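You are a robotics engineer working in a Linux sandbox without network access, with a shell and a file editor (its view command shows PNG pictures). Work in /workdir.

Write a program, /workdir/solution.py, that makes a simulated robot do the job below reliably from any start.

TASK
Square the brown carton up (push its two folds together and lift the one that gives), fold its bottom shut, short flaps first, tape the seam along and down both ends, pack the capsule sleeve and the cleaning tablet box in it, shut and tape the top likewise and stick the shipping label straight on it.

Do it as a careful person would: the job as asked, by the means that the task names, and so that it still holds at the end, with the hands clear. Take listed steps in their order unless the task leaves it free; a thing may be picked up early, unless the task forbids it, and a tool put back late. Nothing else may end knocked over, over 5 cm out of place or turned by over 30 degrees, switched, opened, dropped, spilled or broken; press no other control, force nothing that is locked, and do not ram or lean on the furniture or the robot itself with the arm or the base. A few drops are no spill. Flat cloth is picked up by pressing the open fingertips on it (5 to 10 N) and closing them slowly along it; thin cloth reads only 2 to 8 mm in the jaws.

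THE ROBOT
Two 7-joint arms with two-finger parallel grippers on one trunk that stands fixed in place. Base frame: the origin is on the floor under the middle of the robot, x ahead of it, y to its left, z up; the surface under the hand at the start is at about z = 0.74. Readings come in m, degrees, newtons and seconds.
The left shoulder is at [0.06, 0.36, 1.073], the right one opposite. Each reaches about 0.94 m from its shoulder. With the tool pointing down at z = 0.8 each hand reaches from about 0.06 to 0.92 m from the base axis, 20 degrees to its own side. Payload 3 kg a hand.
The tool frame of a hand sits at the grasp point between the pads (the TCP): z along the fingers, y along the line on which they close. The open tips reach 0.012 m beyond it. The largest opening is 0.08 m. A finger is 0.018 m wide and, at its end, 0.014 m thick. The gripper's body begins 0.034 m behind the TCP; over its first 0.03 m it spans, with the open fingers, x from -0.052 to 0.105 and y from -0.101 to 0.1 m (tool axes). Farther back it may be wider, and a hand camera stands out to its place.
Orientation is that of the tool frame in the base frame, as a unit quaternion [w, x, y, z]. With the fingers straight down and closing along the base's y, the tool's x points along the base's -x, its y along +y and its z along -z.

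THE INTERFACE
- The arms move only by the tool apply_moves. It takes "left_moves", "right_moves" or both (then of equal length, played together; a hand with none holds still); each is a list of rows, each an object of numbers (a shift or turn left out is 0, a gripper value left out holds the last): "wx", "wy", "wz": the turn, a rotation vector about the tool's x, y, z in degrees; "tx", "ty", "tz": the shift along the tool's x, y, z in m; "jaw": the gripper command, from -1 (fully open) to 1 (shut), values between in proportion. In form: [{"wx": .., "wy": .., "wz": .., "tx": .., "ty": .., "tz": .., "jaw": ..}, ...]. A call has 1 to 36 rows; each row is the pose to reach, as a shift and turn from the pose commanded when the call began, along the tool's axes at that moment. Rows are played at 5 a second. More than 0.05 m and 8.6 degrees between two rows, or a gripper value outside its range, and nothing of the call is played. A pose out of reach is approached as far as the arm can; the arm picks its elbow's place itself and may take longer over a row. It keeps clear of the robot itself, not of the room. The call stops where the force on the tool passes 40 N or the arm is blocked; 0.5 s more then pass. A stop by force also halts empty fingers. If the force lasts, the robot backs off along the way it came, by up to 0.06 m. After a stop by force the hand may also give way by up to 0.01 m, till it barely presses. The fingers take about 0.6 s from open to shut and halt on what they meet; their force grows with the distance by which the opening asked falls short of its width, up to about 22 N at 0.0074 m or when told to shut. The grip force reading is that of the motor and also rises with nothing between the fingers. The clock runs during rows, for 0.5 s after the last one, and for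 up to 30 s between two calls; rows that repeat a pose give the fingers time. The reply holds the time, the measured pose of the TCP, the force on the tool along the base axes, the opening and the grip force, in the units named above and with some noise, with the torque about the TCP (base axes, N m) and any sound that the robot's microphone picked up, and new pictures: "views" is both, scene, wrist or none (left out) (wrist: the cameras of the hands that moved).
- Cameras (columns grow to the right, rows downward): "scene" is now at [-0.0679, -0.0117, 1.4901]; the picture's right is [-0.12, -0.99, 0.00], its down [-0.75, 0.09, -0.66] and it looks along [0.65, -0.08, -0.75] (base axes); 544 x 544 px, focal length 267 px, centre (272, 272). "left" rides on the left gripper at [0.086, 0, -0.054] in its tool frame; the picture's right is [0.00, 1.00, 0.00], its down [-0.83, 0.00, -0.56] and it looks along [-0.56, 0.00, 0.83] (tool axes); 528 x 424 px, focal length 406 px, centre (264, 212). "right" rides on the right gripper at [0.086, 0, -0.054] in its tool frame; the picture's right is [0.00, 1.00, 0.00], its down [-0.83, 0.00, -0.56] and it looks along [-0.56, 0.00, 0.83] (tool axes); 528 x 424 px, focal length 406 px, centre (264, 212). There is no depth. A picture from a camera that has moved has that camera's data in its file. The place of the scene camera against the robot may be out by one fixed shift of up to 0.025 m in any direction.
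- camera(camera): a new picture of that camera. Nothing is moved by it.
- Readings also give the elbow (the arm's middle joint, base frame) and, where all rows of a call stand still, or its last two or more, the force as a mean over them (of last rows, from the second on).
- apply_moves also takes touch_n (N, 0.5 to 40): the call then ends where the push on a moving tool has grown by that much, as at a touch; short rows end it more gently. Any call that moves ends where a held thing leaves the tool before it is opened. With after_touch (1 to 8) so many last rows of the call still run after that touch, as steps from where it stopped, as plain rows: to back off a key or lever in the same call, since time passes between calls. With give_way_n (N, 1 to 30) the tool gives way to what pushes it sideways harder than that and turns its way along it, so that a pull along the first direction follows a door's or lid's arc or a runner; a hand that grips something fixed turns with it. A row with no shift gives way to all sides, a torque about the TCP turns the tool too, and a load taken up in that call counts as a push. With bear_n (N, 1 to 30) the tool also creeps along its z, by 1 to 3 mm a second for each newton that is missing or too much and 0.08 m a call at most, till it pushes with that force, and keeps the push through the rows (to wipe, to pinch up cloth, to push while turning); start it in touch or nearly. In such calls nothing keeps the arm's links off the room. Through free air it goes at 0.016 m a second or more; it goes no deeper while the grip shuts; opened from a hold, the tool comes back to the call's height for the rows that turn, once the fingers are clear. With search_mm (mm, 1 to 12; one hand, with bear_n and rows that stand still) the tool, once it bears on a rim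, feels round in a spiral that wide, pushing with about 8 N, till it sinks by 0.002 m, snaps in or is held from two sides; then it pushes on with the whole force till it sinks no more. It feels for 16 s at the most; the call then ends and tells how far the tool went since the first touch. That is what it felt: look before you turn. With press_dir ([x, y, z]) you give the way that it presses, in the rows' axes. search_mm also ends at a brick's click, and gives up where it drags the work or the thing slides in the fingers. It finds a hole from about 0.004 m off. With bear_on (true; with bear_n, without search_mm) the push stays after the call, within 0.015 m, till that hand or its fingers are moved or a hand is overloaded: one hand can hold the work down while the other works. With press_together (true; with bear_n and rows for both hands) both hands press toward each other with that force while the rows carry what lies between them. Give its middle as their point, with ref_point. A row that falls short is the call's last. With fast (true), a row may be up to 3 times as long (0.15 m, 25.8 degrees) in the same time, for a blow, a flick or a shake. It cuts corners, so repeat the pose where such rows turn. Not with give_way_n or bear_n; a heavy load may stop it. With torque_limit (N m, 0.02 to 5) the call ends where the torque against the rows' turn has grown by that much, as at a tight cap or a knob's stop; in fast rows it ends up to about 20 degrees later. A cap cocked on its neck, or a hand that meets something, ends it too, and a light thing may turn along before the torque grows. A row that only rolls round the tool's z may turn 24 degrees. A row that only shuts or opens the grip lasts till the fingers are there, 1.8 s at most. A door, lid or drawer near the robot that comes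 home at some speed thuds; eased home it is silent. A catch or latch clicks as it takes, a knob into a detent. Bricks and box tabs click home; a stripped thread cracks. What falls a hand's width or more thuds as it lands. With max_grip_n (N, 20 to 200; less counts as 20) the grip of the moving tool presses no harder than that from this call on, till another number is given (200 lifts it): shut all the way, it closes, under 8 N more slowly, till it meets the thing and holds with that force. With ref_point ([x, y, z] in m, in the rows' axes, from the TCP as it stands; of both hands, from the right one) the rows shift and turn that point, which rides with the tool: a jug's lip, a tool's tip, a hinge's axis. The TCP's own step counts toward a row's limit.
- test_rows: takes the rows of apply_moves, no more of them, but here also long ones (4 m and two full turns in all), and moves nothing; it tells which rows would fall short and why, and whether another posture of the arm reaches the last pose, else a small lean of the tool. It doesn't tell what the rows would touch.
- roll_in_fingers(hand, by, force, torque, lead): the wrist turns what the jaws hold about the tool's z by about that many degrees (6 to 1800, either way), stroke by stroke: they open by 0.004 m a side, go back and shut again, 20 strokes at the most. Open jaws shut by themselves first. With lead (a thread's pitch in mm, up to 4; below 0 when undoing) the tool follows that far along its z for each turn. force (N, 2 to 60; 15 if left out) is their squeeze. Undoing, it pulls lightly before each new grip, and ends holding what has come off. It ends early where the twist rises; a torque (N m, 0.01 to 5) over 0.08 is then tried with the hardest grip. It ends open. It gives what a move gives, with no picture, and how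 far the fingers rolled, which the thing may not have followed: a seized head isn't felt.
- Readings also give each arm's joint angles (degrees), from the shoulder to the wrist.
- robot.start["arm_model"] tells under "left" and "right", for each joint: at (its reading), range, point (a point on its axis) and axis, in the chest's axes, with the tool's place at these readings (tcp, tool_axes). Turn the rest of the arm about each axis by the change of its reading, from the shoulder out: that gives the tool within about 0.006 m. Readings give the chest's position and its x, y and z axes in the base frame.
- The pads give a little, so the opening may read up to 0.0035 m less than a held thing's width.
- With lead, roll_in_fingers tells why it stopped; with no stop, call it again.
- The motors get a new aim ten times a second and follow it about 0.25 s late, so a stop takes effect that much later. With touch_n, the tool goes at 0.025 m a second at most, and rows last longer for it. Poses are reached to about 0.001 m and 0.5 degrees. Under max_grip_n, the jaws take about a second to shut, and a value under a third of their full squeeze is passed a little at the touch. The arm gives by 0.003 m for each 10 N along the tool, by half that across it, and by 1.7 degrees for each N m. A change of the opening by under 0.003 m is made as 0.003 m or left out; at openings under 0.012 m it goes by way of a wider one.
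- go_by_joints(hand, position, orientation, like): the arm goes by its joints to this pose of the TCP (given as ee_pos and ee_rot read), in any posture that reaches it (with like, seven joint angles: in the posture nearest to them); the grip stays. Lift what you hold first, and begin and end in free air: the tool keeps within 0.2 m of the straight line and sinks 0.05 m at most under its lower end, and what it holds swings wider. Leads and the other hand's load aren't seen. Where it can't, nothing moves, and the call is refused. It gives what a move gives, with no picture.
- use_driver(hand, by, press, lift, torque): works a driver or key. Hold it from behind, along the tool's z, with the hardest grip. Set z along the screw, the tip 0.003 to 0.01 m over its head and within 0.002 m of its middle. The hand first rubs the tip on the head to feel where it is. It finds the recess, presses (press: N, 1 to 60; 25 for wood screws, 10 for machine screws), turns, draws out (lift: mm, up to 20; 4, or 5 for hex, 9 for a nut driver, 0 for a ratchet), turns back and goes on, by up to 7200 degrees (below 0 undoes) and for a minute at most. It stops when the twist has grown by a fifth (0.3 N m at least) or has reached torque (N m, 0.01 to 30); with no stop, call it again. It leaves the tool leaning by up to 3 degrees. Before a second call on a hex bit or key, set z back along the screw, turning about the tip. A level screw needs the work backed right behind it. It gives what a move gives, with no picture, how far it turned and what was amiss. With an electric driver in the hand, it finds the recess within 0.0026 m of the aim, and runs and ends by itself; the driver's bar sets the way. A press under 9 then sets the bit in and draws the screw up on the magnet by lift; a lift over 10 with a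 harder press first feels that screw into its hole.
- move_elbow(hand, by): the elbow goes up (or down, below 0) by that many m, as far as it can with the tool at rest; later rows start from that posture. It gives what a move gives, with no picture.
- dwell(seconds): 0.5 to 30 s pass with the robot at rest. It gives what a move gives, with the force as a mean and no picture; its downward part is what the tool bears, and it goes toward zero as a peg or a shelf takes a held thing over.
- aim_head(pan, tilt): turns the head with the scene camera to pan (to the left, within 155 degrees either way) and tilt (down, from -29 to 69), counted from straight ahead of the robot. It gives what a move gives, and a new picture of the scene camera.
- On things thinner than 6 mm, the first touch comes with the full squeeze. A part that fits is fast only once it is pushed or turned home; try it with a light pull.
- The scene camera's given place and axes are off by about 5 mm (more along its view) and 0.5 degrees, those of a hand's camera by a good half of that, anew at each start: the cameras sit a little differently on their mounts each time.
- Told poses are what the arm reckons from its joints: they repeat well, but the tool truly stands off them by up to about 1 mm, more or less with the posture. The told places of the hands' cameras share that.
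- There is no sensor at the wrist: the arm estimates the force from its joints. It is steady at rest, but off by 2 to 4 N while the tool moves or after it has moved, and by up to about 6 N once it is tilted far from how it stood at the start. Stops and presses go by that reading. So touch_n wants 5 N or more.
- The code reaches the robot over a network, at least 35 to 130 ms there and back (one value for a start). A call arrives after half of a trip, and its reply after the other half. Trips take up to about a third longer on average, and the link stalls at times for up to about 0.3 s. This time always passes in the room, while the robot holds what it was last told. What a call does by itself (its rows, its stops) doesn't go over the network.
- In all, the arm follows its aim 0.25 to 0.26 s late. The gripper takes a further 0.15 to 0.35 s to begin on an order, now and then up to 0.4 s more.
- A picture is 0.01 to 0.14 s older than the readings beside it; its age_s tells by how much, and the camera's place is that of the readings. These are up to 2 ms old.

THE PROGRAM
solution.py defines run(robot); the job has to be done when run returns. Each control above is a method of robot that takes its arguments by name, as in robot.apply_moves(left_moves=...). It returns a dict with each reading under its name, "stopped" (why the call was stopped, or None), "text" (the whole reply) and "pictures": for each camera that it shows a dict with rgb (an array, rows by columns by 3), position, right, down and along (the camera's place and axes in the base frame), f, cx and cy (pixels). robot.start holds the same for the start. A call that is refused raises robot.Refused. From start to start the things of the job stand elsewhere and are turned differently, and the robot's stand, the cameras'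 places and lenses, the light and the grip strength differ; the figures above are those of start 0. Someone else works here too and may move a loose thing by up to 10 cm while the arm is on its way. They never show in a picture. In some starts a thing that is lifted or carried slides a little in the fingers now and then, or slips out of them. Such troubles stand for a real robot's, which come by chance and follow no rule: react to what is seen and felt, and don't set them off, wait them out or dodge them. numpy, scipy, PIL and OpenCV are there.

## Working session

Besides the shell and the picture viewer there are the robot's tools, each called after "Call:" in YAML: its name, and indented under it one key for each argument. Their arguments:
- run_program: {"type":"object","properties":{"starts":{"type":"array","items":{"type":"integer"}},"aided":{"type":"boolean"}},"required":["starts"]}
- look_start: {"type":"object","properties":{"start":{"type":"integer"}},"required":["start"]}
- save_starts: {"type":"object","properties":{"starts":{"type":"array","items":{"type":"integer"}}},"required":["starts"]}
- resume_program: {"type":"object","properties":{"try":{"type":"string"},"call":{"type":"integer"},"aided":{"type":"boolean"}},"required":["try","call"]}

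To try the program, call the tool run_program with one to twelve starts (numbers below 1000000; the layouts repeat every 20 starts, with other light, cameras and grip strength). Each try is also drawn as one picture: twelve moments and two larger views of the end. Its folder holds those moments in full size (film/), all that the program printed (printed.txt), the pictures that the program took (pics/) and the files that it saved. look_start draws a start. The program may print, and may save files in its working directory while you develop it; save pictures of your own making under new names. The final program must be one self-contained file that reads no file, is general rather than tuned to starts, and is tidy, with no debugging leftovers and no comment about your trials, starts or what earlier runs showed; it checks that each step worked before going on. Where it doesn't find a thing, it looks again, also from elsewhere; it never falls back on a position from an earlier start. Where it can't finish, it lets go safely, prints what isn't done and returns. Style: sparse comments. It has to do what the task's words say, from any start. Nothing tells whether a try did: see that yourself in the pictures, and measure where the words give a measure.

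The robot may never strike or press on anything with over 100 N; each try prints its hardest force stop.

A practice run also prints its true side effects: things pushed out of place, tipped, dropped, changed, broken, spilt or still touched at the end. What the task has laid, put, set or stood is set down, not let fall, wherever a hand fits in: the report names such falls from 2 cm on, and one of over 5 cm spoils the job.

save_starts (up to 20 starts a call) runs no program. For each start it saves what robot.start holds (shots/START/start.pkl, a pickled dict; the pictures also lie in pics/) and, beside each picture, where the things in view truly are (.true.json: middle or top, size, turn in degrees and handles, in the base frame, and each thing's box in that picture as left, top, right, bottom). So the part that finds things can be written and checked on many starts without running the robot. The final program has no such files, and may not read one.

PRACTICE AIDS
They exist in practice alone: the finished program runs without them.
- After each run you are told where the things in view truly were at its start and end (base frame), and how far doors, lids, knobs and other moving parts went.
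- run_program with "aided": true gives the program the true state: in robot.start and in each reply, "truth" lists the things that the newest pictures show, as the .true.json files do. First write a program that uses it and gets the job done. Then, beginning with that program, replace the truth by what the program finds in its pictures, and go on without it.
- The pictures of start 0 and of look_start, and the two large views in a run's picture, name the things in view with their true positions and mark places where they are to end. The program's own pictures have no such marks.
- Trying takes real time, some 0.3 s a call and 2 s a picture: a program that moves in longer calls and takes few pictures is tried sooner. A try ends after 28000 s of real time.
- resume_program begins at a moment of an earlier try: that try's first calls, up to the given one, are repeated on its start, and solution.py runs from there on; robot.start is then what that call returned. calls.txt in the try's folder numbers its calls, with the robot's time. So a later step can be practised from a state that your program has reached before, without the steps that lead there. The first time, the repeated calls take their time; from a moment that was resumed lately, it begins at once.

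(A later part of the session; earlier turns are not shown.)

```bash
cd /workdir && sed -n 1258,1848p solution.py | head -330
```

```text
    def room(self, *names, extra=()):
        return Room(self.clutter, *extra, *(solid(BODIES[name], self.places[name]) for name in names))

    def both(self, place, pose, values, retry=True):
        """Both hands follow pose(h, value). If a jolt stops them, they go on once from where they are."""
        paths = {h: [on(place, pose(h, v)) for v in values] for h in HANDS}
        try:
            self.bot.play(paths)
        except Failed:
            if not retry:
                raise
            self.both(place, pose, values[nearest(paths[R], self.bot.aim[R]):], False)

    def survey(self):
        self.bot.enter({h: [LOOKOUT[h]] for h in HANDS}, {h: 0.08 for h in HANDS})
        pictures = {h: [self.picture(h)] for h in HANDS}
        self.bot.move_all({h: [rolled(LOOKOUT[h], -SIDE[h] * a) for a in (15, 30, 45)] for h in HANDS})
        for h in HANDS:
            pictures[h].append(self.picture(h))
            self.lenses[h].calibrate(pictures[h], self.bot.gap(h))
        starts = sum((View(pictures[h][0], self.lenses[h]).table_starts() for h in HANDS), [])
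        if len(starts) < 5:
            raise Failed("the table's edge wasn't found")
        self.edge = float(np.percentile(starts, 25))
        views = [View(pictures[h][i], self.lenses[h], self.edge) for i in (0, 1) for h in HANDS]
        self.places = {name: self.search(name, shape, views) for name, shape in SHAPES.items()}
        self.clutter = clutter(views[:2], self.places)

    def choose_flat(self, *fixed):
        return choose_flat(self.room(GUN, LABEL, *fixed), self.room(*SIZE), self.edge, self.places[CARTON], self.bench)

    def plan_path(self):
        """Chooses the carton's spot. Gives the points that it and the hands pass on the way there, and at work there."""
        self.bench = choose_bench(self.room(GUN, LABEL), self.room(*SIZE), self.edge)
        return opening_sweeps(self.places[CARTON], self.choose_flat(), self.bench) + bench_sweeps(self.bench)

    def make_room(self):
        """Sets things aside if they lie in the carton's path, or could not be taken once it stands."""
        sweeps, gun, room = self.plan_path(), self.places[GUN], self.room(CARTON, *SIZE)
        shifts = [x - gun[0] for x in (0.48, 0.46, 0.44) if x > gun[0] + 0.05 and room.clearance(placed(GUN_POINTS, (x, *gun[1:]))) > 0.012]
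        if shifts and not self.gun_shift and crowding(self.room(GUN, LABEL), sweeps) > 0.014:
            self.see_gun()
            self.take_gun(shifts[0])
            self.put_back(R)
            sweeps = self.plan_path()
        passed = np.vstack([*sweeps, placed(hand_points([gun_grasp()], 0.05), self.places[GUN])])
        for name, others in ((TABLETS, ()), (SLEEVE, (TABLETS,))):
            later = self.room(GUN, LABEL, *others, extra=[solid(OPEN_CARTON, self.bench)])
            now = self.room(*(other for other in self.places if other != name))
            in_the_way = Room(solid(BODIES[name], self.places[name])).clearance(passed) < 0.014
            way = None if in_the_way else first_in_reach(name, packings(name, self.places[name], later, self.bench), self.bot.arms)
            if way is None or way.roll or way.cramped > 0.02:
                way = self.take_goods(name, parkings(name, self.locate(name), now, later, Room(traced(passed)), self.edge))
                self.set_down(way.hand, way.goal, *way.onward[:-1])

    def check_held(self, h):
        """A box taken askew is wider in the jaws. They close by the spare width only when it has come round."""
        name, least_gap, place, *_, spare = self.held[h]
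        if spare and self.bot.gap(h) < least_gap + spare + 0.0005:
            self.held[h] = self.held[h]._replace(spare=0)
            self.bot.jaws(h, least_gap - 0.0008)
        if self.bot.gap(h) < least_gap or "left the tool" in str(self.bot.last["stopped"]):
            del self.held[h]
            self.lost[name], self.places[name] = place, V(*self.bot.pose(h)[0][:2], self.places[name][2])
            self.bot.jaws(h, self.bot.gap(h) + 0.01)
            raise Failed(f"the {name} slipped out")

    def set_down(self, h, place, *poses):
        *over, pose = poses
        self.bot.move(h, *over, shifted(pose, 0.05 * Z), shifted(pose, 0.025 * Z))
        self.check_held(h)
        self.bot.creep(h, shifted(pose, self.held[h].spare * Z), touch_n=10)
        self.check_held(h)
        self.bot.jaws(h, self.bot.gap(h) + 0.024)
        self.places[self.held.pop(h).name] = place
        self.bot.move(h, shifted(pose, 0.05 * Z), over[-1])

    def take_goods(self, name, ways):
        way = first_in_reach(name, (way for way in ways if (way.hand, way.lean, way.roll) not in self.blocked), self.bot.arms)
        if way is None:
            raise Failed(f"the {name} is out of reach")
        bot, h, (pose, lifted) = self.bot, way.hand, taking_poses(name, way)
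        self.alone(h, [shifted(pose, 0.07 * Z), pose, lifted, *way.onward], SIZE[name][1] + 0.022)
        self.confirm(name, h)
        self.blocked.add((h, way.lean, way.roll))
        bot.lower(h, pose)
        self.blocked.clear()
        for opening, spare in itertools.product(V(*SIZE[name][1:]) - 0.0045, (0.0032, 0) if way.roll else (0,)):
            bot.jaws(h, opening + spare)
            if bot.gap(h) > opening + spare + 0.0013:
                break
        self.held[h] = Load(name, opening + 0.0008, way.end, (lifted, pose), spare=spare)
        if spare:
            bot.move(h, shifted(pose, 0.01 * Z))
            self.check_held(h)
        bot.move(h, shifted(pose, 0.02 * Z), lifted)
        self.check_held(h)
        return way

    def slide_carton(self):
        for height in (0.0085, 0.0075, 0.007, 0.0065):
            start = self.locate(CARTON)
            flat = self.choose_flat(*SIZE)
            if np.linalg.norm((flat - start) * (1, 1, 0.003)) < 0.012:
                return
            h = L if start[1] + flat[1] > -0.1 else R
            over, press = (touch(V(0, 0, TABLE + z), down(), -Z, 0.08) for z in (0.03, height))
            self.alone(h, [on(start, over), on(flat, press)], 0.08)
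            self.confirm(CARTON, h)
            self.bot.creep(h, on(start, press), touch_n=20)
            self.bot.play({h: path(self.bot.aim[h], [on(flat, press)], 0.008, 2)})
            self.bot.move(h, on(flat, over), raised(on(flat, over), 0.95))
            self.places[CARTON] = flat
        self.locate(CARTON)

    def feel_table(self, h, pose):
        """How far above this pose the fingers are stopped."""
        self.bot.creep(h, shifted(pose, 0.003 * Z), step=0.002)
        self.bot.creep(h, shifted(pose, -0.005 * Z), step=0.0005, touch_n=6)
        return self.bot.pose(h)[0][2] - pose[0][2]

    def square(self):
        self.slide_carton()
        bot, place = self.bot, self.places[CARTON]
        K = axes(place)[1]
        outside = {h: on(place, beside_fold(h)) for h in HANDS}
        bot.enter({h: [shifted(outside[h], 0.012 * Z), *(on(place, square_pose(h, a)) for a in (45, 90))] for h in (R, L)}, {L: 0.0, R: 0.046})
        self.confirm(CARTON, L, (0.05, 0.015, 6))
        error = np.clip(min(self.feel_table(L, outside[L]) for _ in range(2)) + 0.0015, -0.002, 0.002) * Z

        def pose(h, a, press=0.003):
            return shifted(square_pose(h, a, push, press), error * (h == L))

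        bot.move_all({L: [shifted(outside[L], error)], R: [outside[R]]}, step=0.005)
        push, rest = 0.0, bot.force(R)
        bot.creep(L, on(place, pose(L, 2)))
        for push in steps(-0.003, 0.03, 0.003):
            bot.creep(R, on(place, pose(R, 2)))
            if (rest - bot.force(R)) @ K @ Y > 18:
                break
        else:
            raise Failed("the fingers missed the folds")
        self.both(place, pose, steps(2, 131, 4))
        bot.dwell(25)
        bot.play({R: [on(place, pose(R, a, 0.001)) for a in steps(131, 94.5, 4)]})
        bot.creep(R, shifted(bot.aim[R], K @ V(0, -0.012, 0.008)), step=0.002)
        bot.move_all({h: [shifted(bot.aim[h], K @ V(0, SIDE[h] * 0.03, 0.1))] for h in HANDS})
        self.places[CARTON] = place + (*K[:2, 1] * 0.01, 0)

    def flip(self, flip):
        start, end = self.places[CARTON], lying_place(self.bench) if flip[1] == LYING else self.bench

        def pose(h, k, lift=0.0, out=-0.002):
            return on(part_way(start, end, k), flip_pose(h, flip, k, lift, out))

        def play(values):
            self.bot.play({h: [pose(h, *v) for v in values] for h in HANDS})

        self.bot.enter({h: [pose(h, 0, 0.08, 0.045), pose(h, 0), pose(h, 0.3, 0.015), pose(h, 0.6, 0.015), pose(h, 1)] for h in (R, L)},
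                       {h: 0.0 for h in HANDS})
        self.confirm(CARTON, L)
        self.bot.play({h: path(self.bot.aim[h], [pose(h, 0, 0, 0.0185)], 0.005) for h in HANDS}, touch_n=20)
        if self.bot.last["stopped"]:
            raise Failed("a hand met something beside the carton")
        play([(0, 0, out) for out in (0.0125, 0.0075, 0.0035, 0.0015, 0, -0.002, -0.002)])
        turning = ([(0, lift) for lift in (0, 0.002, 0.006, 0.011, 0.015)] + [(k * k * (3 - 2 * k), 0.015) for k in steps(0, 1, 1 / 25)]
                   + [(1, lift) for lift in (0.011, 0.007, 0.004, 0.002, 0.0005, 0)])
        play(turning[1:])
        slid = flip is FLIPS[0] and self.turned_back < 2 and self.would_topple(end)
        if slid:
            self.turned_back += 1
            play(turning[::-1])
        k = 0 if slid else 1
        play([(k, 0, out) for out in (0.0005, 0.0035, 0.0115, 0.0215)] + [(k, up, 0.0215 + up / 4) for up in steps(0, 0.16, 0.04)])
        self.places[CARTON] = part_way(start, end, k)
        if slid:
            raise Failed("the carton slid between the hands")

    def would_topple(self, place):
        """Whether the table shows within the outline of the open carton that the hands are about to let go of."""
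        view, shape = View(self.picture("scene"), Lens(), self.edge), box_shape(UPSIDE_DOWN, 0, 0)
        fitted = view.fit(CARTON, lambda: shape, [place], (0.008, 0.008, 0), 3)[0]
        share = cv2.mean(np.float32(view.table), view.draw(shape, fitted))[0]
        return share > 0.15

    def shift_carton(self, z):
        """Carries it back to its spot. The hands stand steeper if they have to pass over something beside it."""
        low, steep = ((z, z, 0.035 * Z, 0, slant) for slant in (28, 45))
        hands = hand_points([on(self.places[CARTON], flip_pose(h, low, 0, 0, 0.02)) for h in HANDS])
        self.failed_shifts += 1
        self.flip(low if self.room(GUN, LABEL).clearance(hands) > 0.012 and self.failed_shifts == 1 else steep)
        self.failed_shifts = 0

    def bend(self, pose, angles, gap, seconds, away, hover=0.015):
        """Both hands bend two opposite flaps together, so that the carton stays put, and hold them till the creases set."""
        bot, place, (start, limit, back) = self.bot, self.places[CARTON], angles
        bot.enter({h: [on(place, shifted(pose(h, start, hover), 0.03 * Z)), *(on(place, pose(h, a)) for a in (start, 10, 90, limit))]
                   for h in (R, L)}, {h: gap for h in HANDS})
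        self.confirm(CARTON, L)
        bot.move_all({h: [on(place, pose(h, start, hover))] for h in HANDS}, step=0.015)
        self.both(place, lambda h, off: pose(h, start, off), hover * V(0.66, 0.33, 0.13, 0))
        self.both(place, pose, [*steps(start, -10, 4)] * (start < -10) + [*steps(max(start, -10), 40, 2.8), *steps(40, limit, 4.5)])
        bot.dwell(seconds)
        self.both(place, pose, steps(limit, back, 5))
        bot.move_all({h: [shifted(bot.aim[h], axes(place)[1] @ (away * (SIDE[h], SIDE[h], 1)))] for h in HANDS})

    def fold_short_flaps(self, z):
        self.bend(partial(short_pose, z), (0, 152 if z == UPSIDE_DOWN else 139, 65), 0.08, 25, V(0, 0.05, 0.13))

    def fold_long_flaps(self, z):
        self.bend(partial(long_pose, z), (0 if z == UPSIDE_DOWN else -75, 92, 30), 0.06, 20, V(-0.03, 0, 0.1))

    def spread_flaps(self):
        self.bend(partial(spread_pose, UPRIGHT), (0, 115, 45), 0.06, 3, 0.1 * Z, 0.008)

    def gun_way(self, place):
        """The poses down to the gun, and the posture that they need if it lies close to the shoulder."""
        pose = on(place, gun_grasp())
        way = [shifted(pose, V(max(0.04, 0.49 - pose[0][0]), 0, 0.24)), shifted(pose, 0.05 * Z), pose]
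        return way, ELBOW_OUT if self.bot.arms[R].posture(way)[1] < 9 else None

    def take_gun(self, shift=0.0):
        """Picks the gun up. It is to be put down again this far ahead of where it lay at first."""
        bot, ((high, above, pose), like) = self.bot, self.gun_way(self.places[GUN])
        bot.enter({R: [high, above, pose]}, {R: 0.05}, like)
        bot.move(R, above)
        self.confirm(GUN, R)
        bot.lower(R, pose)
        bot.jaws(R, 0.0)
        if self.gun_home is None:
            self.gun_home = self.places[GUN]
        self.gun_shift, place = shift, self.gun_home + shift * X
        way, like = self.gun_way(place)
        self.held[R] = Load(GUN, 0.015, place, way[::2], like)
        bot.move(R, above, high)
        self.check_held(R)

    def put_back(self, h):
        _, _, place, way_back, like, _ = self.held[h]
        if like:
            self.bot.enter({h: way_back}, like=like)
        self.set_down(h, place, *way_back)

    def find_fallen_gun(self):
        """Looks at it from all sides: where it was last, and then all over the table."""
        spots = [self.places[GUN], (0.55, -0.35), (0.5, 0.15), (0.62, -0.1), (0.5, -0.55)]
        for _ in range(7):
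            target, views = V(*spots.pop(0)[:2], GUN_Z), []
            for yaw in (0, 70, -70, 180):
                pose = side_view(target, yaw)
                h = L if pose[0][1] > MIDDLE else R
                if self.bot.arms[h].posture([levelled(pose), pose])[1] > 4 and self.passes(partial(self.alone, h, [pose], 0.08)):
                    views.append(View(self.picture(h), self.lenses[h]))
            lie, match = fit_fallen_gun(views, self.shapes[CARTON], self.places[CARTON], self.edge) if len(views) > 1 else (None, 0.0)
            if match > 0.3:
                spots.insert(0, fallen(V(0.06, 0, GUN_Z), lie))
                if match > 0.5 and np.linalg.norm((spots[0] - target)[:2]) < 0.12:
                    self.places[GUN] = spots[0]
                    return lie
            spots.append(target)
        raise Failed("the tape gun wasn't found")

    def freedom(self, h, poses):
        """An arm's margin on a way to the fallen gun. There is none by the other shoulder, or for a grip that was tried."""
        tried = any(apart(pose, grip) < 0.02 for pose in poses[:3] for grip in self.tried_grips)
        cramped = any(bearing(OTHER[h], at - 0.27 * r[:, 2])[0] < 0.27 for at, r in poses)
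        return -180 if tried or cramped else self.bot.arms[h].posture(poses)[1]

    def approach_gun(self, h, poses, gap):
        self.tried_grips.append(poses[1])
        self.alone(h, poses, gap)

    def slide_gun(self, h, poses):
        """Two fingertips bear on the gun's head and push it over the table."""
        bot = self.bot
        self.approach_gun(h, poses, 0.07)
        bot.creep(h, shifted(poses[1], 0.014 * Z), touch_n=7)
        if not bot.last["stopped"]:
            bot.creep(h, poses[1], step=0.0007, touch_n=7)
        bot.play({h: path(bot.aim[h], [raised(pose, bot.aim[h][0][2]) for pose in poses[4::4] + poses[-1:]], 0.006, 2)}, bear_n=12)
        bot.sync(h)
        self.places[GUN] = bot.aim[h][0]
        bot.move(h, shifted(bot.aim[h], 0.06 * Z))

    def tip_gun(self, lie, room):
        def rating(choice):
            h, (cost, poses) = choice
            return min(10, self.freedom(h, poses)) - 1000 * (cost + lack(room, hand_points(poses, 0.08))) - (h == L)

        bot, (h, (_, poses)) = self.bot, max(itertools.product(HANDS, tippings(lie, room)), key=rating)
        _, grip, *tilted, away = poses
        self.approach_gun(h, poses, 0.08)
        bot.lower(h, grip)
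        bot.jaws(h, 0.048)
        try:
            bot.creep(h, *tilted)
        finally:
            bot.jaws(h, 0.08)
        bot.creep(h, away, step=0.008)

    def right_gun(self, rise, carry, lay):
        bot = self.bot
        self.approach_gun(R, [shifted(rise[0], 0.06 * Z), *rise, *carry, *lay], 0.056)
        bot.lower(R, rise[0])
        try:
            bot.jaws(R, 0.0, max_grip_n=20)
            for poses, step in ((rise[:1], 0.01), (rise, 0.015), (carry, 0.02), (lay, 0.01)):
                if bot.gap(R) > 0.015:
                    bot.creep(R, *poses, step=step)
        finally:
            bot.jaws(R, 0.045, max_grip_n=200)
            self.places[GUN] = bot.aim[R][0] + 0.1 * X
        bot.move(R, shifted(bot.aim[R], 0.06 * Z))

    def way_home(self, lie, place, room):
        """The one move that takes the gun to its place, if there is one."""
        slides = slidings(lie, place, room, self.freedom) if on_its_plate(lie) else ()
        lifts = rightings(lie, place, room, self.edge, self.freedom)
        return next(itertools.chain((partial(self.slide_gun, *way) for way in slides), (partial(self.right_gun, *way) for way in lifts)), None)

    def next_move(self, lie, place, rooms):
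        """A way home, or a slide after which there is one, in the first room that has it. Else the most promising slide."""
        slides = []
        for room in rooms:
            move, tried = self.way_home(lie, place, room), collections.Counter()
            if move:
                return move
            for station in stations(lie, place, room, self.edge)[:200]:
                for way in itertools.islice(slidings(lie, station[:3], room, self.freedom), int(tried[station[2]] < 3)):
                    tried[station[2]] += 1
```

```bash
cd /workdir && sed -n 1588,1848p solution.py
```

```text
                    slides.append(partial(self.slide_gun, *way))
                    if self.way_home(station, place, room):
                        return slides[-1]
        if not slides:
            self.tried_grips.clear()
            raise Failed("the tape gun is out of reach")
        return slides[0]

    def fetch_gun(self, place):
        """Brings a gun that has slipped out back to its place."""
        self.passes(partial(self.locate, CARTON, self.shapes[CARTON].copy))
        things = [solid(self.shapes[CARTON], self.places[CARTON]), *(solid(BODIES[name], self.places[name]) for name in (LABEL, *SIZE))]
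        for _ in range(7):
            lie = self.find_fallen_gun()
            rooms = [Room(cells, *things) for cells in (self.clutter, trimmed(self.clutter, self.places[GUN]))]
            if abs(wrap(lie[5], 180)) > 60:
                self.tip_gun(lie, rooms[0])
            elif on_its_plate(lie) and np.all(abs(wrap(place - lie[:3])) < (0.018, 0.018, 8)):
                self.places[GUN], self.tried_grips = lie[:3], []
                return
            else:
                self.next_move(lie, place, rooms)()
        raise Failed("the tape gun isn't back in its place")

    def see_gun(self):
        place = self.places[GUN]
        if not self.passes(partial(self.locate, GUN)):
            self.lost[GUN] = place
            raise Failed("the tape gun doesn't lie as it did")

    def see_gun_home(self):
        if GUN not in self.left_undone:
            self.see_gun()
            if np.any(abs(wrap(self.places[GUN] - self.gun_home)) > (0.025, 0.025, 15)):
                raise Failed("the tape gun lies off its place")

    def return_gun(self):
        """If it has slid in the fingers, it was put down off its place."""
        if not self.passes(self.see_gun_home) and not self.lost:
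            self.take_gun()
            self.put_back(R)

    def recover(self):
        """Finds what has slipped out. A gun that has done its work and can't be fetched doesn't hold up the rest."""
        for name, place in list(self.lost.items()):
            if name != GUN:
                self.locate(name)
            elif self.failed_fetches < 2 or UPRIGHT not in self.strips:
                self.failed_fetches += 1
                self.fetch_gun(place)
                self.failed_fetches = 0
            else:
                self.left_undone[GUN] = "put the tape gun back"
            del self.lost[name]

    def tape(self, z):
        """The left hand holds the flaps down; the gun rolls up the left end, along the seam and down the right end."""
        bot, place, end, slid = self.bot, self.places[CARTON], HALF[1], 0.0

        def holding(along, *ups):
            return [on(place, hold_pose(z, along, up)) for up in ups]

        def roll(points):
            bot.heard = ""
            bot.play({R: [on(place, gun_pose(z, *point, slid=slid)) for point in points]})
            self.check_held(R)
            return bot.heard

        if self.fresh_strip:
            return
        self.see_gun()
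        self.home(R)
        bot.enter({L: holding(-0.053, 0.13, 0)}, like=WRIST_CLEAR)
        self.confirm(CARTON, L)
        bot.move(L, *holding(-0.053, 0.055), gap=0.08)
        bot.creep(L, *holding(-0.053, 0.02))
        bot.creep(L, *holding(-0.053, -0.004), gap=0.06)
        self.take_gun(self.gun_shift if z == UPSIDE_DOWN else 0.0)
        detour = [on(place, pose) for pose in gun_detour(z)]
        self.gun_retreat = detour[-2::-1]
        bot.move(R, *detour)
        press = np.interp(bot.last["right_finger_force"], (24, 40), (0.005, 0.002)) + 0.003 * self.strips.count(z)
        for deep in press + V(0, 0.003, 0.006, 0.009):
            rise = [(end - deep - 0.6 * press * ramp(up, -0.045, 0) + 0.005 * ramp(up, 0, 0.015), up) for up in steps(-0.045, 0.027, 0.0036)]
            if "rip" in roll([(end + out - deep, -0.045) for out in steps(0.03, 0, 0.003)] + rise[:7]) and "rip" in roll(rise[7:]):
                break
            bot.move(R, shifted(bot.aim[R], 0.04 * Y), detour[-1], step=0.01)
        else:
            raise Failed("the tape didn't take")
        roll([(end - s - deep, 0.027) for s in (0.005, 0.01)] + [(end - 0.01 - deep, 0.025)])
        rest = bot.force(R)[2]
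        for up in steps(0.025, 0, 0.0015):
            bot.play({R: [on(place, gun_pose(z, end - 0.01 - deep, up))]})
            if bot.force(R)[2] > rest + 7:
                slid = up - 0.012
                break
        if "rip" not in roll([(end - s, 0.0095) for s in steps(0.01 + deep, 0.05, 0.003)]):
            raise Failed("the tape didn't take")
        bot.creep(L, *holding(-0.053, 0.02), step=0.005)
        bot.move(L, on(place, shifted(hold_pose(z, -0.05, 0.04), -0.11 * X)))
        self.gun_retreat = [on(place, gun_pose(z, -end - 0.13, 0.05, -110))]
        roll([(end - s, 0.0095, np.interp(s, (0.05, 0.19), (-85, -130))) for s in steps(0.05, 0.2, 0.006)])
        bot.move(L, *holding(0.04, 0.04, 0.008))
        bot.creep(L, *holding(0.04, -0.005))
        roll([(-end - out, 0.0095, -130) for out in steps(-0.007, 0.024, 0.004)]
             + [(-end - 0.024, 0.0095 - 0.0145 * k, -130 - 30 * k) for k in steps(0, 1, 0.15)]
             + [(-end - out, -0.005, -160) for out in steps(0.024, 0.004 - press / 2, 0.003)])
        roll([(-end - 0.004 + press / 2, up, -160) for up in steps(-0.005, -0.042, 0.004)])
        if "snap" not in roll([(-end - out, -0.042, np.interp(out, (0.02, 0.06), (-160, -141))) for out in steps(0.004, 0.13, 0.008)]):
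            raise Failed("the tape wasn't cut")
        self.strips.append(z)
        self.fresh_strip = True
        bot.move_all({R: self.gun_retreat, L: holding(0.04, 0.1)})
        self.gun_retreat = []
        self.put_back(R)

    def pack(self, name, others):
        bot, place = self.bot, self.places[CARTON]
        if self.seen.holds(name, place):
            return
        room = self.room(GUN, LABEL, *others, extra=[solid(OPEN_CARTON, place)])
        way = self.take_goods(name, packings(name, self.locate(name), room, place))
        h, (*over, inside) = way.hand, way.onward
        bot.move(h, *over)
        self.check_held(h)
        bot.lower(h, inside, 0.015)
        bot.jaws(h, self.held.pop(h).least_gap + 0.0097)
        self.places[name] = place
        bot.move(h, shifted(bot.aim[h], 0.03 * Z), raised(bot.aim[h], 1.0), step=0.025)

    def take_label(self):
        """Pinches the label's free end and peels it off. A jolt as the jaws shut on it doesn't end that."""
        bot, label, place = self.bot, self.locate(LABEL), self.places[CARTON]
        room = self.room(GUN, extra=[solid(box_shape(UPRIGHT), place)])
        h, swing, pitch = self.peeling = choose_peeling(label, place, room, bot.arms, self.blocked)
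        _, before, *bent, peeled, lifted = poses = peel_poses(h, swing, label, pitch)
        self.blocked.add(self.peeling)
        self.alone(h, poses, 0.045)
        self.blocked.clear()
        self.confirm(LABEL, h)
        bot.move(h, before)
        bot.move(h, bent[0], step=0.01)
        try:
            bot.play({h: bent + bent[-1:] * 5}, {h: [*np.linspace(0.045, 0.014, len(bent))] + [0.0] * 5})
        except Failed:
            if bot.gap(h) > 0.02:
                raise
            bot.jaws(h, 0.0)
        self.held[h] = Load(LABEL, -1, label, (lifted, bent[-1]))
        bot.creep(h, peeled)
        bot.move(h, lifted, step=0.012)

    def stick_label(self):
        if not self.held:
            self.take_label()
        bot, place, (h, swing, _) = self.bot, self.places[CARTON], self.peeling
        *laying, free, away = poses = lay_poses(h, swing, place)
        other = OTHER[h]

        def dab(along, *ups):
            return [on(place, dab_pose(other, along, up)) for up in ups]

        bot.enter({h: poses})
        bot.enter({other: dab(0.11, 0.12) + dab(0.035, 0) + dab(-0.05, 0)}, {other: 0.03})
        bot.creep(h, *laying)
        bot.move(other, *dab(0.02, 0.02))
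        bot.creep(other, *dab(0.02, -0.004))
        del self.held[h]
        bot.jaws(h, 0.012)
        bot.creep(h, free, step=0.002)
        bot.move(h, away)
        self.home(h)
        for along in (0.02, 0.047, 0.0, -0.02, -0.047):
            bot.creep(other, *dab(along, 0.006, -0.004, -0.004, 0.006))
        bot.move(other, raised(bot.aim[other], 1.0))

    def see_label(self):
        place = self.places[CARTON]
        goal = V(*placed(LABEL_ACROSS * X, place)[:2], place[2] + 90)
        off = self.locate(LABEL, partial(label_shape, UPRIGHT + HALF[2]), near=goal) - goal
        if np.linalg.norm(off[:2]) > 0.03 or abs(wrap(off[2], 180)) > 8:
            raise Failed("the label isn't straight on the carton")

    def withdraw(self, keep=None):
        """Lifts the hands off the work, puts back what they hold, and takes them home."""
        bot, retreat, self.gun_retreat = self.bot, self.gun_retreat, []
        calmly = partial(contextlib.suppress, Failed, self.robot.Refused)
        bot.sync(*HANDS)
        for h in list(self.held):
            self.passes(partial(self.check_held, h))
        for pose in retreat and [shifted(bot.aim[R], 0.02 * Z), *retreat[nearest(retreat, bot.aim[R]):]]:
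            with calmly():
                bot.move(R, pose, step=0.02)
        for h in sorted(HANDS, key=lambda h: -bot.aim[h][0][2]):
            back = shifted(bot.aim[h], 0.02 * Z - 0.015 * bot.aim[h][1][:, 2])
            if back[0][2] < 1.03:
                with calmly():
                    bot.move(h, back, levelled(back), step=0.02)
        for h in sorted(HANDS, key=lambda h: h not in self.held):
            with calmly():
                if h in self.held and self.held[h].name != keep:
                    bot.enter({h: self.held[h].way_back}, like=self.held[h].like)
                    self.set_down(h, self.held[h].place, *self.held[h].way_back)
            with calmly():
                self.home(h)
            if h in self.held:
                self.passes(partial(self.check_held, h))

    def steps(self):
        flaps, bottom, top = partial(partial, self.see_flaps), UPSIDE_DOWN, UPRIGHT
        return [Step("look the table over", self.survey),
                Step("make room", self.make_room),
                Step("square the carton up", self.square, self.see_squared, self.see_flat),
                Step("stand it bottom up", partial(self.flip, FLIPS[0]), flaps(bottom, 0, 0)),
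                Step("fold the bottom's short flaps", partial(self.fold_short_flaps, bottom), flaps(bottom, 85, 0)),
                Step("fold the bottom's long flaps", partial(self.fold_long_flaps, bottom), flaps(bottom, 85, 50)),
                Step("tape the bottom", partial(self.tape, bottom), partial(self.see_tape, bottom), flaps(bottom, 85, 50)),
                Step("lay the carton on its side", partial(self.flip, FLIPS[1]), partial(self.see_tube, HALF[2])),
                Step("stand it upright", partial(self.flip, FLIPS[2]), flaps(top, 0, 0)),
                Step("spread the top's long flaps", self.spread_flaps, flaps(top, 0, -64)),
                Step("pack the capsule sleeve", partial(self.pack, SLEEVE, [TABLETS]), flaps(top, 0, -64, [SLEEVE])),
                Step("pack the tablet box", partial(self.pack, TABLETS, []), flaps(top, 0, -64, SIZE)),
                Step("fold the top's short flaps", partial(self.fold_short_flaps, top), flaps(top, 85, -64)),
                Step("fold the top's long flaps", partial(self.fold_long_flaps, top), flaps(top, 85, 50)),
                Step("tape the top", partial(self.tape, top), partial(self.see_tape, top), flaps(top, 85, 50)),
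                Step("stick the label on", self.stick_label, self.see_label, partial(self.locate, CARTON, partial(box_shape, top))),
                Step("put the tape gun back", self.return_gun, self.see_gun_home, lambda: None)]

    def carry_out(self, before, step):
        """Does a step. After a trouble it looks whether the step before still stands, else whether this one came off."""
        for attempt in range(8):
            try:
                self.recover()
                if attempt and not self.passes(step.ready or before.check):
                    step.check()
                    return True
                step.do()
                step.check()
                return True
            except (Failed, self.robot.Refused) as trouble:
                print(f"Trouble in the step '{step.what}': {trouble}")
                self.withdraw(keep=LABEL)
        return False

    def passes(self, check):
        with contextlib.suppress(Failed):
            check()
            return True
        return False


def run(robot):
    job = Job(robot)
    plan, done = job.steps(), 0
    try:
        while done < len(plan) and job.carry_out(plan[max(0, done - 1)], plan[done]):
            done += 1
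    finally:
        job.withdraw()
        undone = [*job.left_undone.values(), *(step.what for step in plan[done:])]
        print("Not done: " + "; ".join(undone) if undone else "The job is done.")
```

View /workdir/runs/189_start14005/film.png

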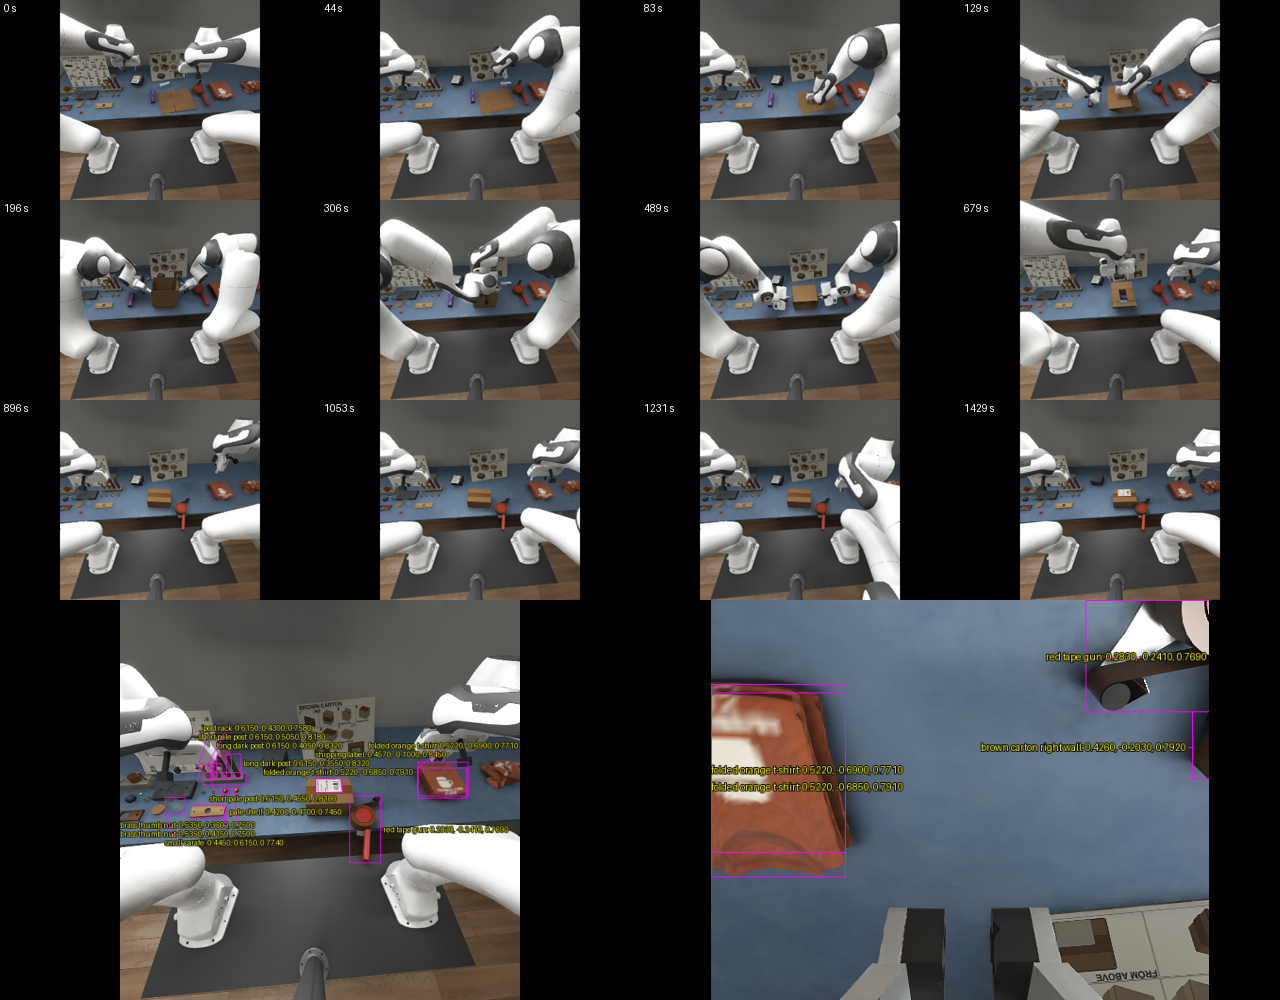

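View /workdir/runs/189_start14004/film.png

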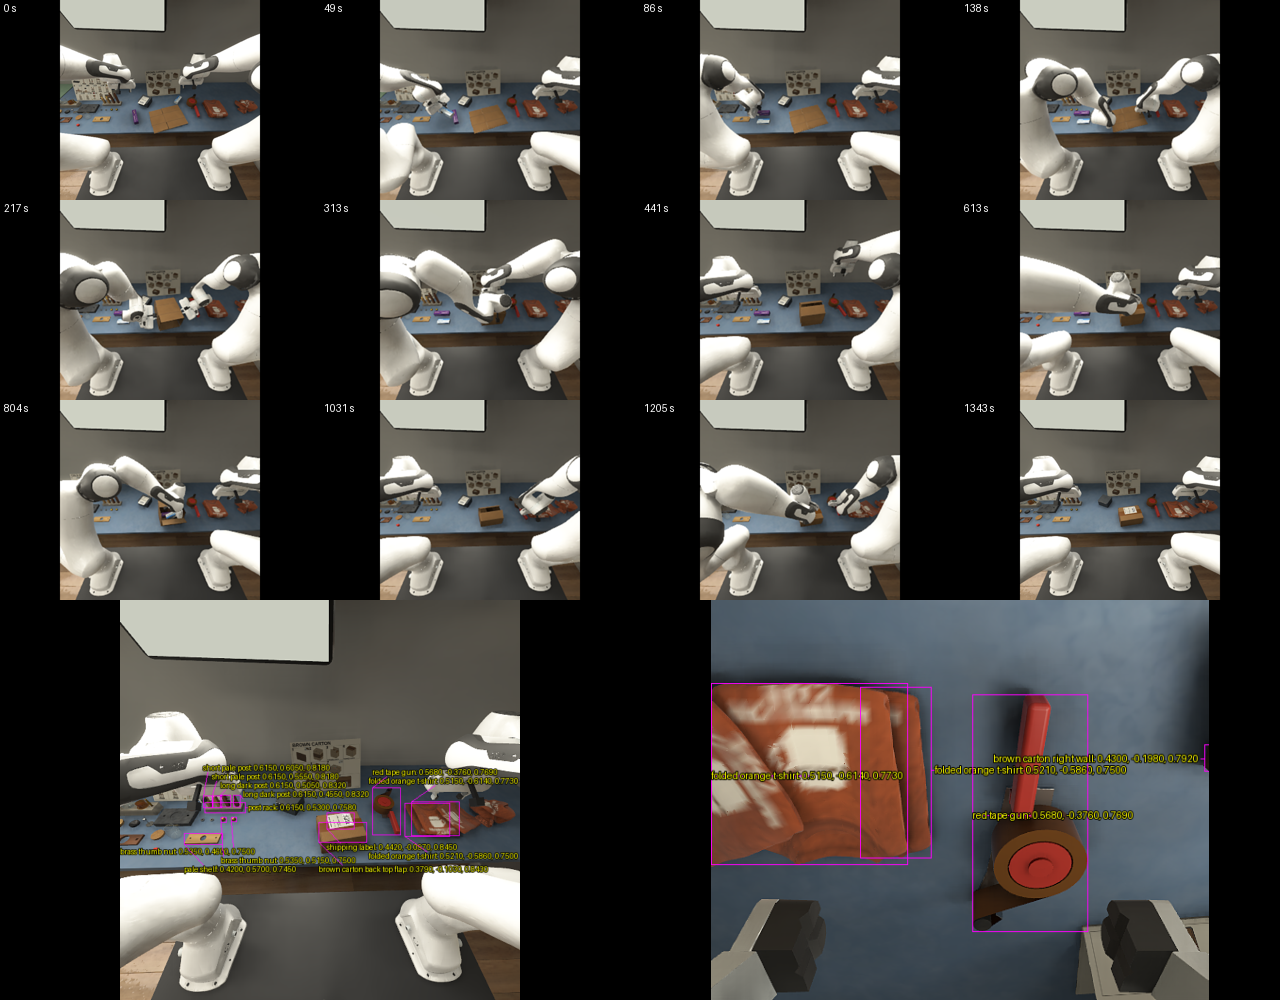

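```bash
cd /workdir && grep -n "left the tool" runs/189_start14004/calls.txt runs/189_start14005/calls.txt | cut -c1-260; sed -n 150,215p runs/189_start14004/calls.txt | cut -c1-170 | head -5; cat dev/mkstate6.py; cat mkdev.py; cat src/z_dev.py
```

```text
150 377.1 s apply_moves
151 379.4 s apply_moves
152 381.4 s apply_moves
153 383.3 s apply_moves
154 385.5 s apply_moves
import sys; sys.path.insert(0,'/workdir/dev')
from rs import *
d='runs/178_start12001'
job=rebuild(d,1); places=dict(job.places); job.plan_path()
p,h=P(d,202); f,m=View(p,job.lenses[h],job.edge).fit(CARTON,partial(box_shape,UPSIDE_DOWN),[(*job.bench,85,50)],(0.016,0.016,6,0,0)); places[CARTON]=f[:3]
p,h=P(d,220); v=View(p,job.lenses[h],job.edge)
for n in SIZE:
    m,pl=v.search(n,SHAPES[n]); print(n,m,pl); places[n]=pl
p,h=P(d,170); f,m=View(p,job.lenses[h],job.edge).fit(GUN,gun_shape,[places[GUN],places[GUN]+(0.13,0,0)],(0.016,0.016,6)); print(f,m)
home=places[GUN].copy(); places[GUN]=V(0.44,0.2,0)
pickle.dump({"call":163,"start":{n:job.start[n] for n in ("arm_model","chest position")},"aim":None,"lenses":{c:l.__dict__ for c,l in job.lenses.items()},
  "job":dict(places=places,shapes={CARTON:box_shape(UPSIDE_DOWN,85,50)},edge=job.edge,clutter=job.clutter,bench=job.bench,lost={GUN:f[:3]},gun_home=home,gun_shift=f[0]-home[0])},open(d+'/state6.pkl','wb'))
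print(home,places)
#!/usr/bin/env python
# mkdev.py FIRST LAST [run folder prefix]
import os,sys,glob,pickle,zlib,base64
first,last=int(sys.argv[1]),int(sys.argv[2]); state=''; call=0
if len(sys.argv)>3:
    d=glob.glob(f'/workdir/runs/{sys.argv[3]}*')[0]; raw=open(glob.glob(f'{d}/**/state{first}.pkl',recursive=True)[0],'rb').read()
    state=base64.b64encode(zlib.compress(raw)).decode(); call=pickle.loads(raw)['call']; print(d.split('/')[-1],'call',call)
s=''.join(open(f).read() for f in sorted(glob.glob('/workdir/src/[a-f]_*.py')))+open('/workdir/src/z_dev.py').read().replace('#STATE',f'FIRST, LAST, CALL0, TRIES, STATE = {first}, {last}, {call}, {os.environ.get("TRIES", 2)}, "{state}"')
open('/workdir/solution.py','w').write(s); compile(s,'s','exec')
import base64, pickle, sys, traceback, zlib
np.set_printoptions(precision=3, suppress=True, linewidth=200)
#STATE
LOG = open("log.txt", "w", buffering=1)
VERBOSE = FIRST > 0


def log(*a, loud=False):
    print(*a, file=LOG)
    if loud or VERBOSE:
        print(*a)


WATCH = {"capsule sleeve": "cap", "cleaning tablet box": "tab", "red tape gun": "gun", "label feeder": "feeder", "brown carton": "carton"}


class Spy:
    def __init__(self, robot):
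        self.r, self.start, self.Refused, self.n, self.T, self.t = robot, robot.start, robot.Refused, CALL0, {}, 0
        self.last, self.seen, self.inhand, self.shots = robot.start, {}, {}, []

    def watch(self, reply):
        for t in reply.get("truth", []):
            n = WATCH.get(t["name"])
            if n is None:
                continue
            c = V(*t["centre"])
            poses = {}
            for h in HANDS:
                w, x, y, z = self.last[h + "_ee_rot"]
                poses[h] = V(*self.last[h + "_ee_pos"]), Rotation.from_quat([x, y, z, w]).as_matrix()
            h = min(HANDS, key=lambda h: np.linalg.norm(poses[h][0] - c))
            d = np.linalg.norm(poses[h][0] - c)
            holder = [k for k, v in self.job.held.items() if v[0][:3] == n or v[0] == GUN and n == "gun"]
            if holder:
                rel = poses[holder[0]][1].T @ (c - poses[holder[0]][0])
                if n in self.inhand and np.linalg.norm(rel - self.inhand[n]) > 0.004:
                    log("  SLID", self.n, n, (1000 * self.inhand[n]).round(), (1000 * rel).round(), t["yaw"], t.get("tilt"), loud=np.linalg.norm(rel - self.inhand[n]) > 0.008 and not (n != 'gun' and poses[holder[0]][0][2] < 0.83 and self.t > 400))
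                    self.inhand[n] = rel
                self.inhand.setdefault(n, rel)
            else:
                if n in self.seen and n not in self.inhand and np.linalg.norm(c - self.seen[n][0]) > 0.015 and (n != "carton" or min(d, self.seen[n][1]) > 0.19):
                    log("  MOVED", n, "calls", self.seen[n][2], self.n, "t%.0f" % self.t, self.seen[n][0], c, "tcp %.2f>%.2f" % (self.seen[n][1], d), loud=n != "carton" or self.n - self.seen[n][2] < 3)
                self.inhand.pop(n, None)
            self.seen[n] = c, d, self.n

    def __getattr__(self, name):
        def call(**kw):
            before = self.last
            try:
                reply = getattr(self.r, name)(**kw)
            except self.Refused as e:
                log("  ! refused", name, kw.get("hand"), str(e)[:150], loud=name != "go_by_joints")
                raise
            self.n += 1
            self.t = reply.get("time_s", self.t)
            if "time_s" in reply:
                self.last = reply
            for line in reply["text"].split("\n"):
                if "short" in line or "leant" in line or ("heard" in line and "rip" not in line and "snap" not in line) or "stopped in" in line:
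                    log("  !", self.n, line[:200 if "short" in line else 100], loud="as much as was asked" not in line)
            if name == "go_by_joints":
                h = kw["hand"]
                arm, q0, q1 = self.job.bot.arms[h], *(np.radians(r[h + "_joint angles"]) for r in (before, reply))
                poses = [arm.forward(q0 + (q1 - q0) * k)[:2] for k in np.linspace(0, 1, 15)]
                tops = np.array([p - r[:, 2] * d for p, r in poses for d in (0.21, 0.255)])
                lamp = np.maximum(1.39 - tops[:, 2], 0.57 - 0.47 * (tops[:, 2] - 1.39) - tops[:, 0])[tops[:, 1] > -0.25]
                print("  J", self.n, h[0], *np.degrees(q0).round().astype(int), ">", *np.degrees(q1).round().astype(int), "low %.2f lamp %.2f" % (hand_points(poses)[:, 2].min(), lamp.min(initial=1) - 0.05), file=LOG)
            self.T = {t["name"].replace("brown carton ", ""): t for t in reply.get("truth", [])} or self.T
            self.shots = self.shots[-5:] + list(reply.get("pictures", {}).items())
            self.watch(reply)
            return reply
        return call


def true_place(T, name):
    if name in SIZE:
        t = T.get("capsule sleeve" if name == SLEEVE else "cleaning tablet box")
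        return t and V(*t["centre"][:2], t["yaw"])
    if name == LABEL:
        t = T.get("shipping label")
        return t and V(*t["centre"][:2], t["yaw"] + 90)
    if name == GUN:
        t = T.get("red tape gun")
        return t and V(*t["handles"][0][:2], t["yaw"])
    w = T.get("back wall")
    if w and w["now"] > 170:
        a = wrap(np.degrees(np.arctan2(w["axis"][1], w["axis"][0])), 180)
        return V(*(V(*w["centre"]) + rot(Z, a) @ V(0, 0.07, 0))[:2], a)
    for a, c, turn in (("left", "right", 0), ("back", "front", 90)):
        for end in ("bottom", "top"):
            if f"{a} {end} flap" in T and f"{c} {end} flap" in T:
                p, q = (np.array(T[f"{n} {end} flap"]["pivot"]) for n in (a, c))
                if abs(p[2] - q[2]) < 0.02 and p[2] > 0.825:
                    return V(*(p + q)[:2] / 2, np.degrees(np.arctan2(*(p - q)[1::-1])) - 90 + turn)
    if w and abs(w["axis"][2]) < 0.3:
        return V(*w["centre"][:2], np.degrees(np.arctan2(w["axis"][1], w["axis"][0])))


def short(v):
    if isinstance(v, (np.ndarray, tuple, list)):
        v = np.asarray(v, float)
        return str(v.round().astype(int) if abs(v).max() > 1.2 and not isinstance(v, tuple) else v.round(3)).replace("  ", " ")
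    return "%.4f" % v if isinstance(v, (float, np.floating)) else str(v)[:40]


def note(self, tag, *a):
    T = self.robot.T
    if tag in SHAPES:
        p = true_place(T, tag)
        err = "?" if p is None else "%.0f %.0f %.1f" % (*(a[0] - [*p, *a[0][3:]])[:2] * 1000, wrap(a[0][2] - p[2], 180))
        fl = " ".join(f"{n[0]}{n.split()[1][0]}{t['now']:.0f}" for n, t in sorted(T.items()) if "now" in t and n[0] in "bl") if tag == CARTON else ""
        log(" ", tag[:3], "%.3f %.3f" % tuple(a[0][:2]), a[0][2:].round(1), "m%.2f" % a[1], "err", err, fl, loud=a[1] < 0.65)
    elif tag == "fallen":
        t = T.get("red tape gun")
        log("  fallen", self.robot.n, "-" if a[0] is None else "%.3f %.3f %.0f z%.3f p%.0f r%.0f" % (*a[0][:2], wrap(a[0][2]), a[0][3], *wrap(a[0][4:])), "m%.2f" % a[1], len(a[2]),
            "| true", t and "%.3f %.3f %.0f z%.3f tilt %s" % (*t["handles"][0][:2], t["yaw"], t["handles"][0][2], t.get("tilt")))
        pickle.dump(([(np.uint8(np.clip(self.robot.shots[-len(a[2]) + i][1]["rgb"], 0, 255)), self.robot.shots[-len(a[2]) + i][0], {k: v for k, v in self.robot.shots[-len(a[2]) + i][1].items() if k != "rgb"}) for i in range(len(a[2]))],
                     t, a[0], {c: l.__dict__ for c, l in self.lenses.items()}), open(f"fallen{self.robot.n}.pkl", "wb"))
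    elif tag == "peek":
        out = []
        for h in HANDS:
            v = View(self.picture(h), self.lenses[h], self.edge, self.bot.gap(h))
            if a[0]:
                f, m = v.fit(CARTON, lambda: a[0], [self.places[CARTON]], (0.006, 0.006, 3), 4, whole=False)
                out += [short((f - self.places[CARTON]) * (1000, 1000, 1)), "%.2f" % m]
        log("  peek", self.robot.n, *out)
    elif tag == "trouble":
        log("  TROUBLE c%d" % self.robot.n, [f.name for f in traceback.extract_tb(sys.exc_info()[2])][1:], loud=True)
        log([(self.bot.pose(h)[0], self.bot.last[h + "_joint angles"]) for h in HANDS])
        self.picture("scene")
    else:
        log(" ", tag, *map(short, a))


Job.note = note


def run(robot):
    spy = Spy(robot)
    state = pickle.loads(zlib.decompress(base64.b64decode(STATE))) if STATE else None
    if state:
        spy.start = {**robot.start, **state["start"]}
    job = spy.job = Job(spy)
    if state:
        job.__dict__.update(state["job"])
        job.bot.aim = state["aim"] or job.bot.aim
        job.__dict__.pop("gun_load", None)
        job.shapes = job.shapes or {CARTON: box_shape(UPRIGHT if FIRST > 8 else UPSIDE_DOWN, 85, 48)}
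        job.seen = type("Blind", (), {"holds": lambda *a: False})()
        for c in HANDS:
            d = state["lenses"][c]
            job.lenses[c].__dict__.update(d if isinstance(d, dict) else {"tint": d[0], "shift": d[1]})

    def save(k):
        pickle.dump({"call": spy.n, "start": {n: spy.start[n] for n in ("arm_model", "chest position")}, "aim": job.bot.aim,
                     "lenses": {c: l.__dict__ for c, l in job.lenses.items()},
                     "job": {n: v for n, v in job.__dict__.items() if n not in ("robot", "bot", "lenses", "seen")}}, open(f"state{k}.pkl", "wb"))

    plan = job.steps()
    for k in range(FIRST, min(LAST, len(plan))):
        save(k)
        log(k, plan[k].what[:24], "t%.0f c%d" % (spy.t, spy.n))
        if not job.carry_out(plan[max(0, k - 1)], plan[k]):
            log("GAVE UP", k, loud=True)
            break
        if k == 1:
            log("  edge %.3f" % job.edge, "bench", job.bench, "flat", job.choose_flat(*SIZE))
    else:
        save(k + 1)
        log("END", k + 1, loud=True)
    if LAST >= len(plan):
        job.withdraw()
```

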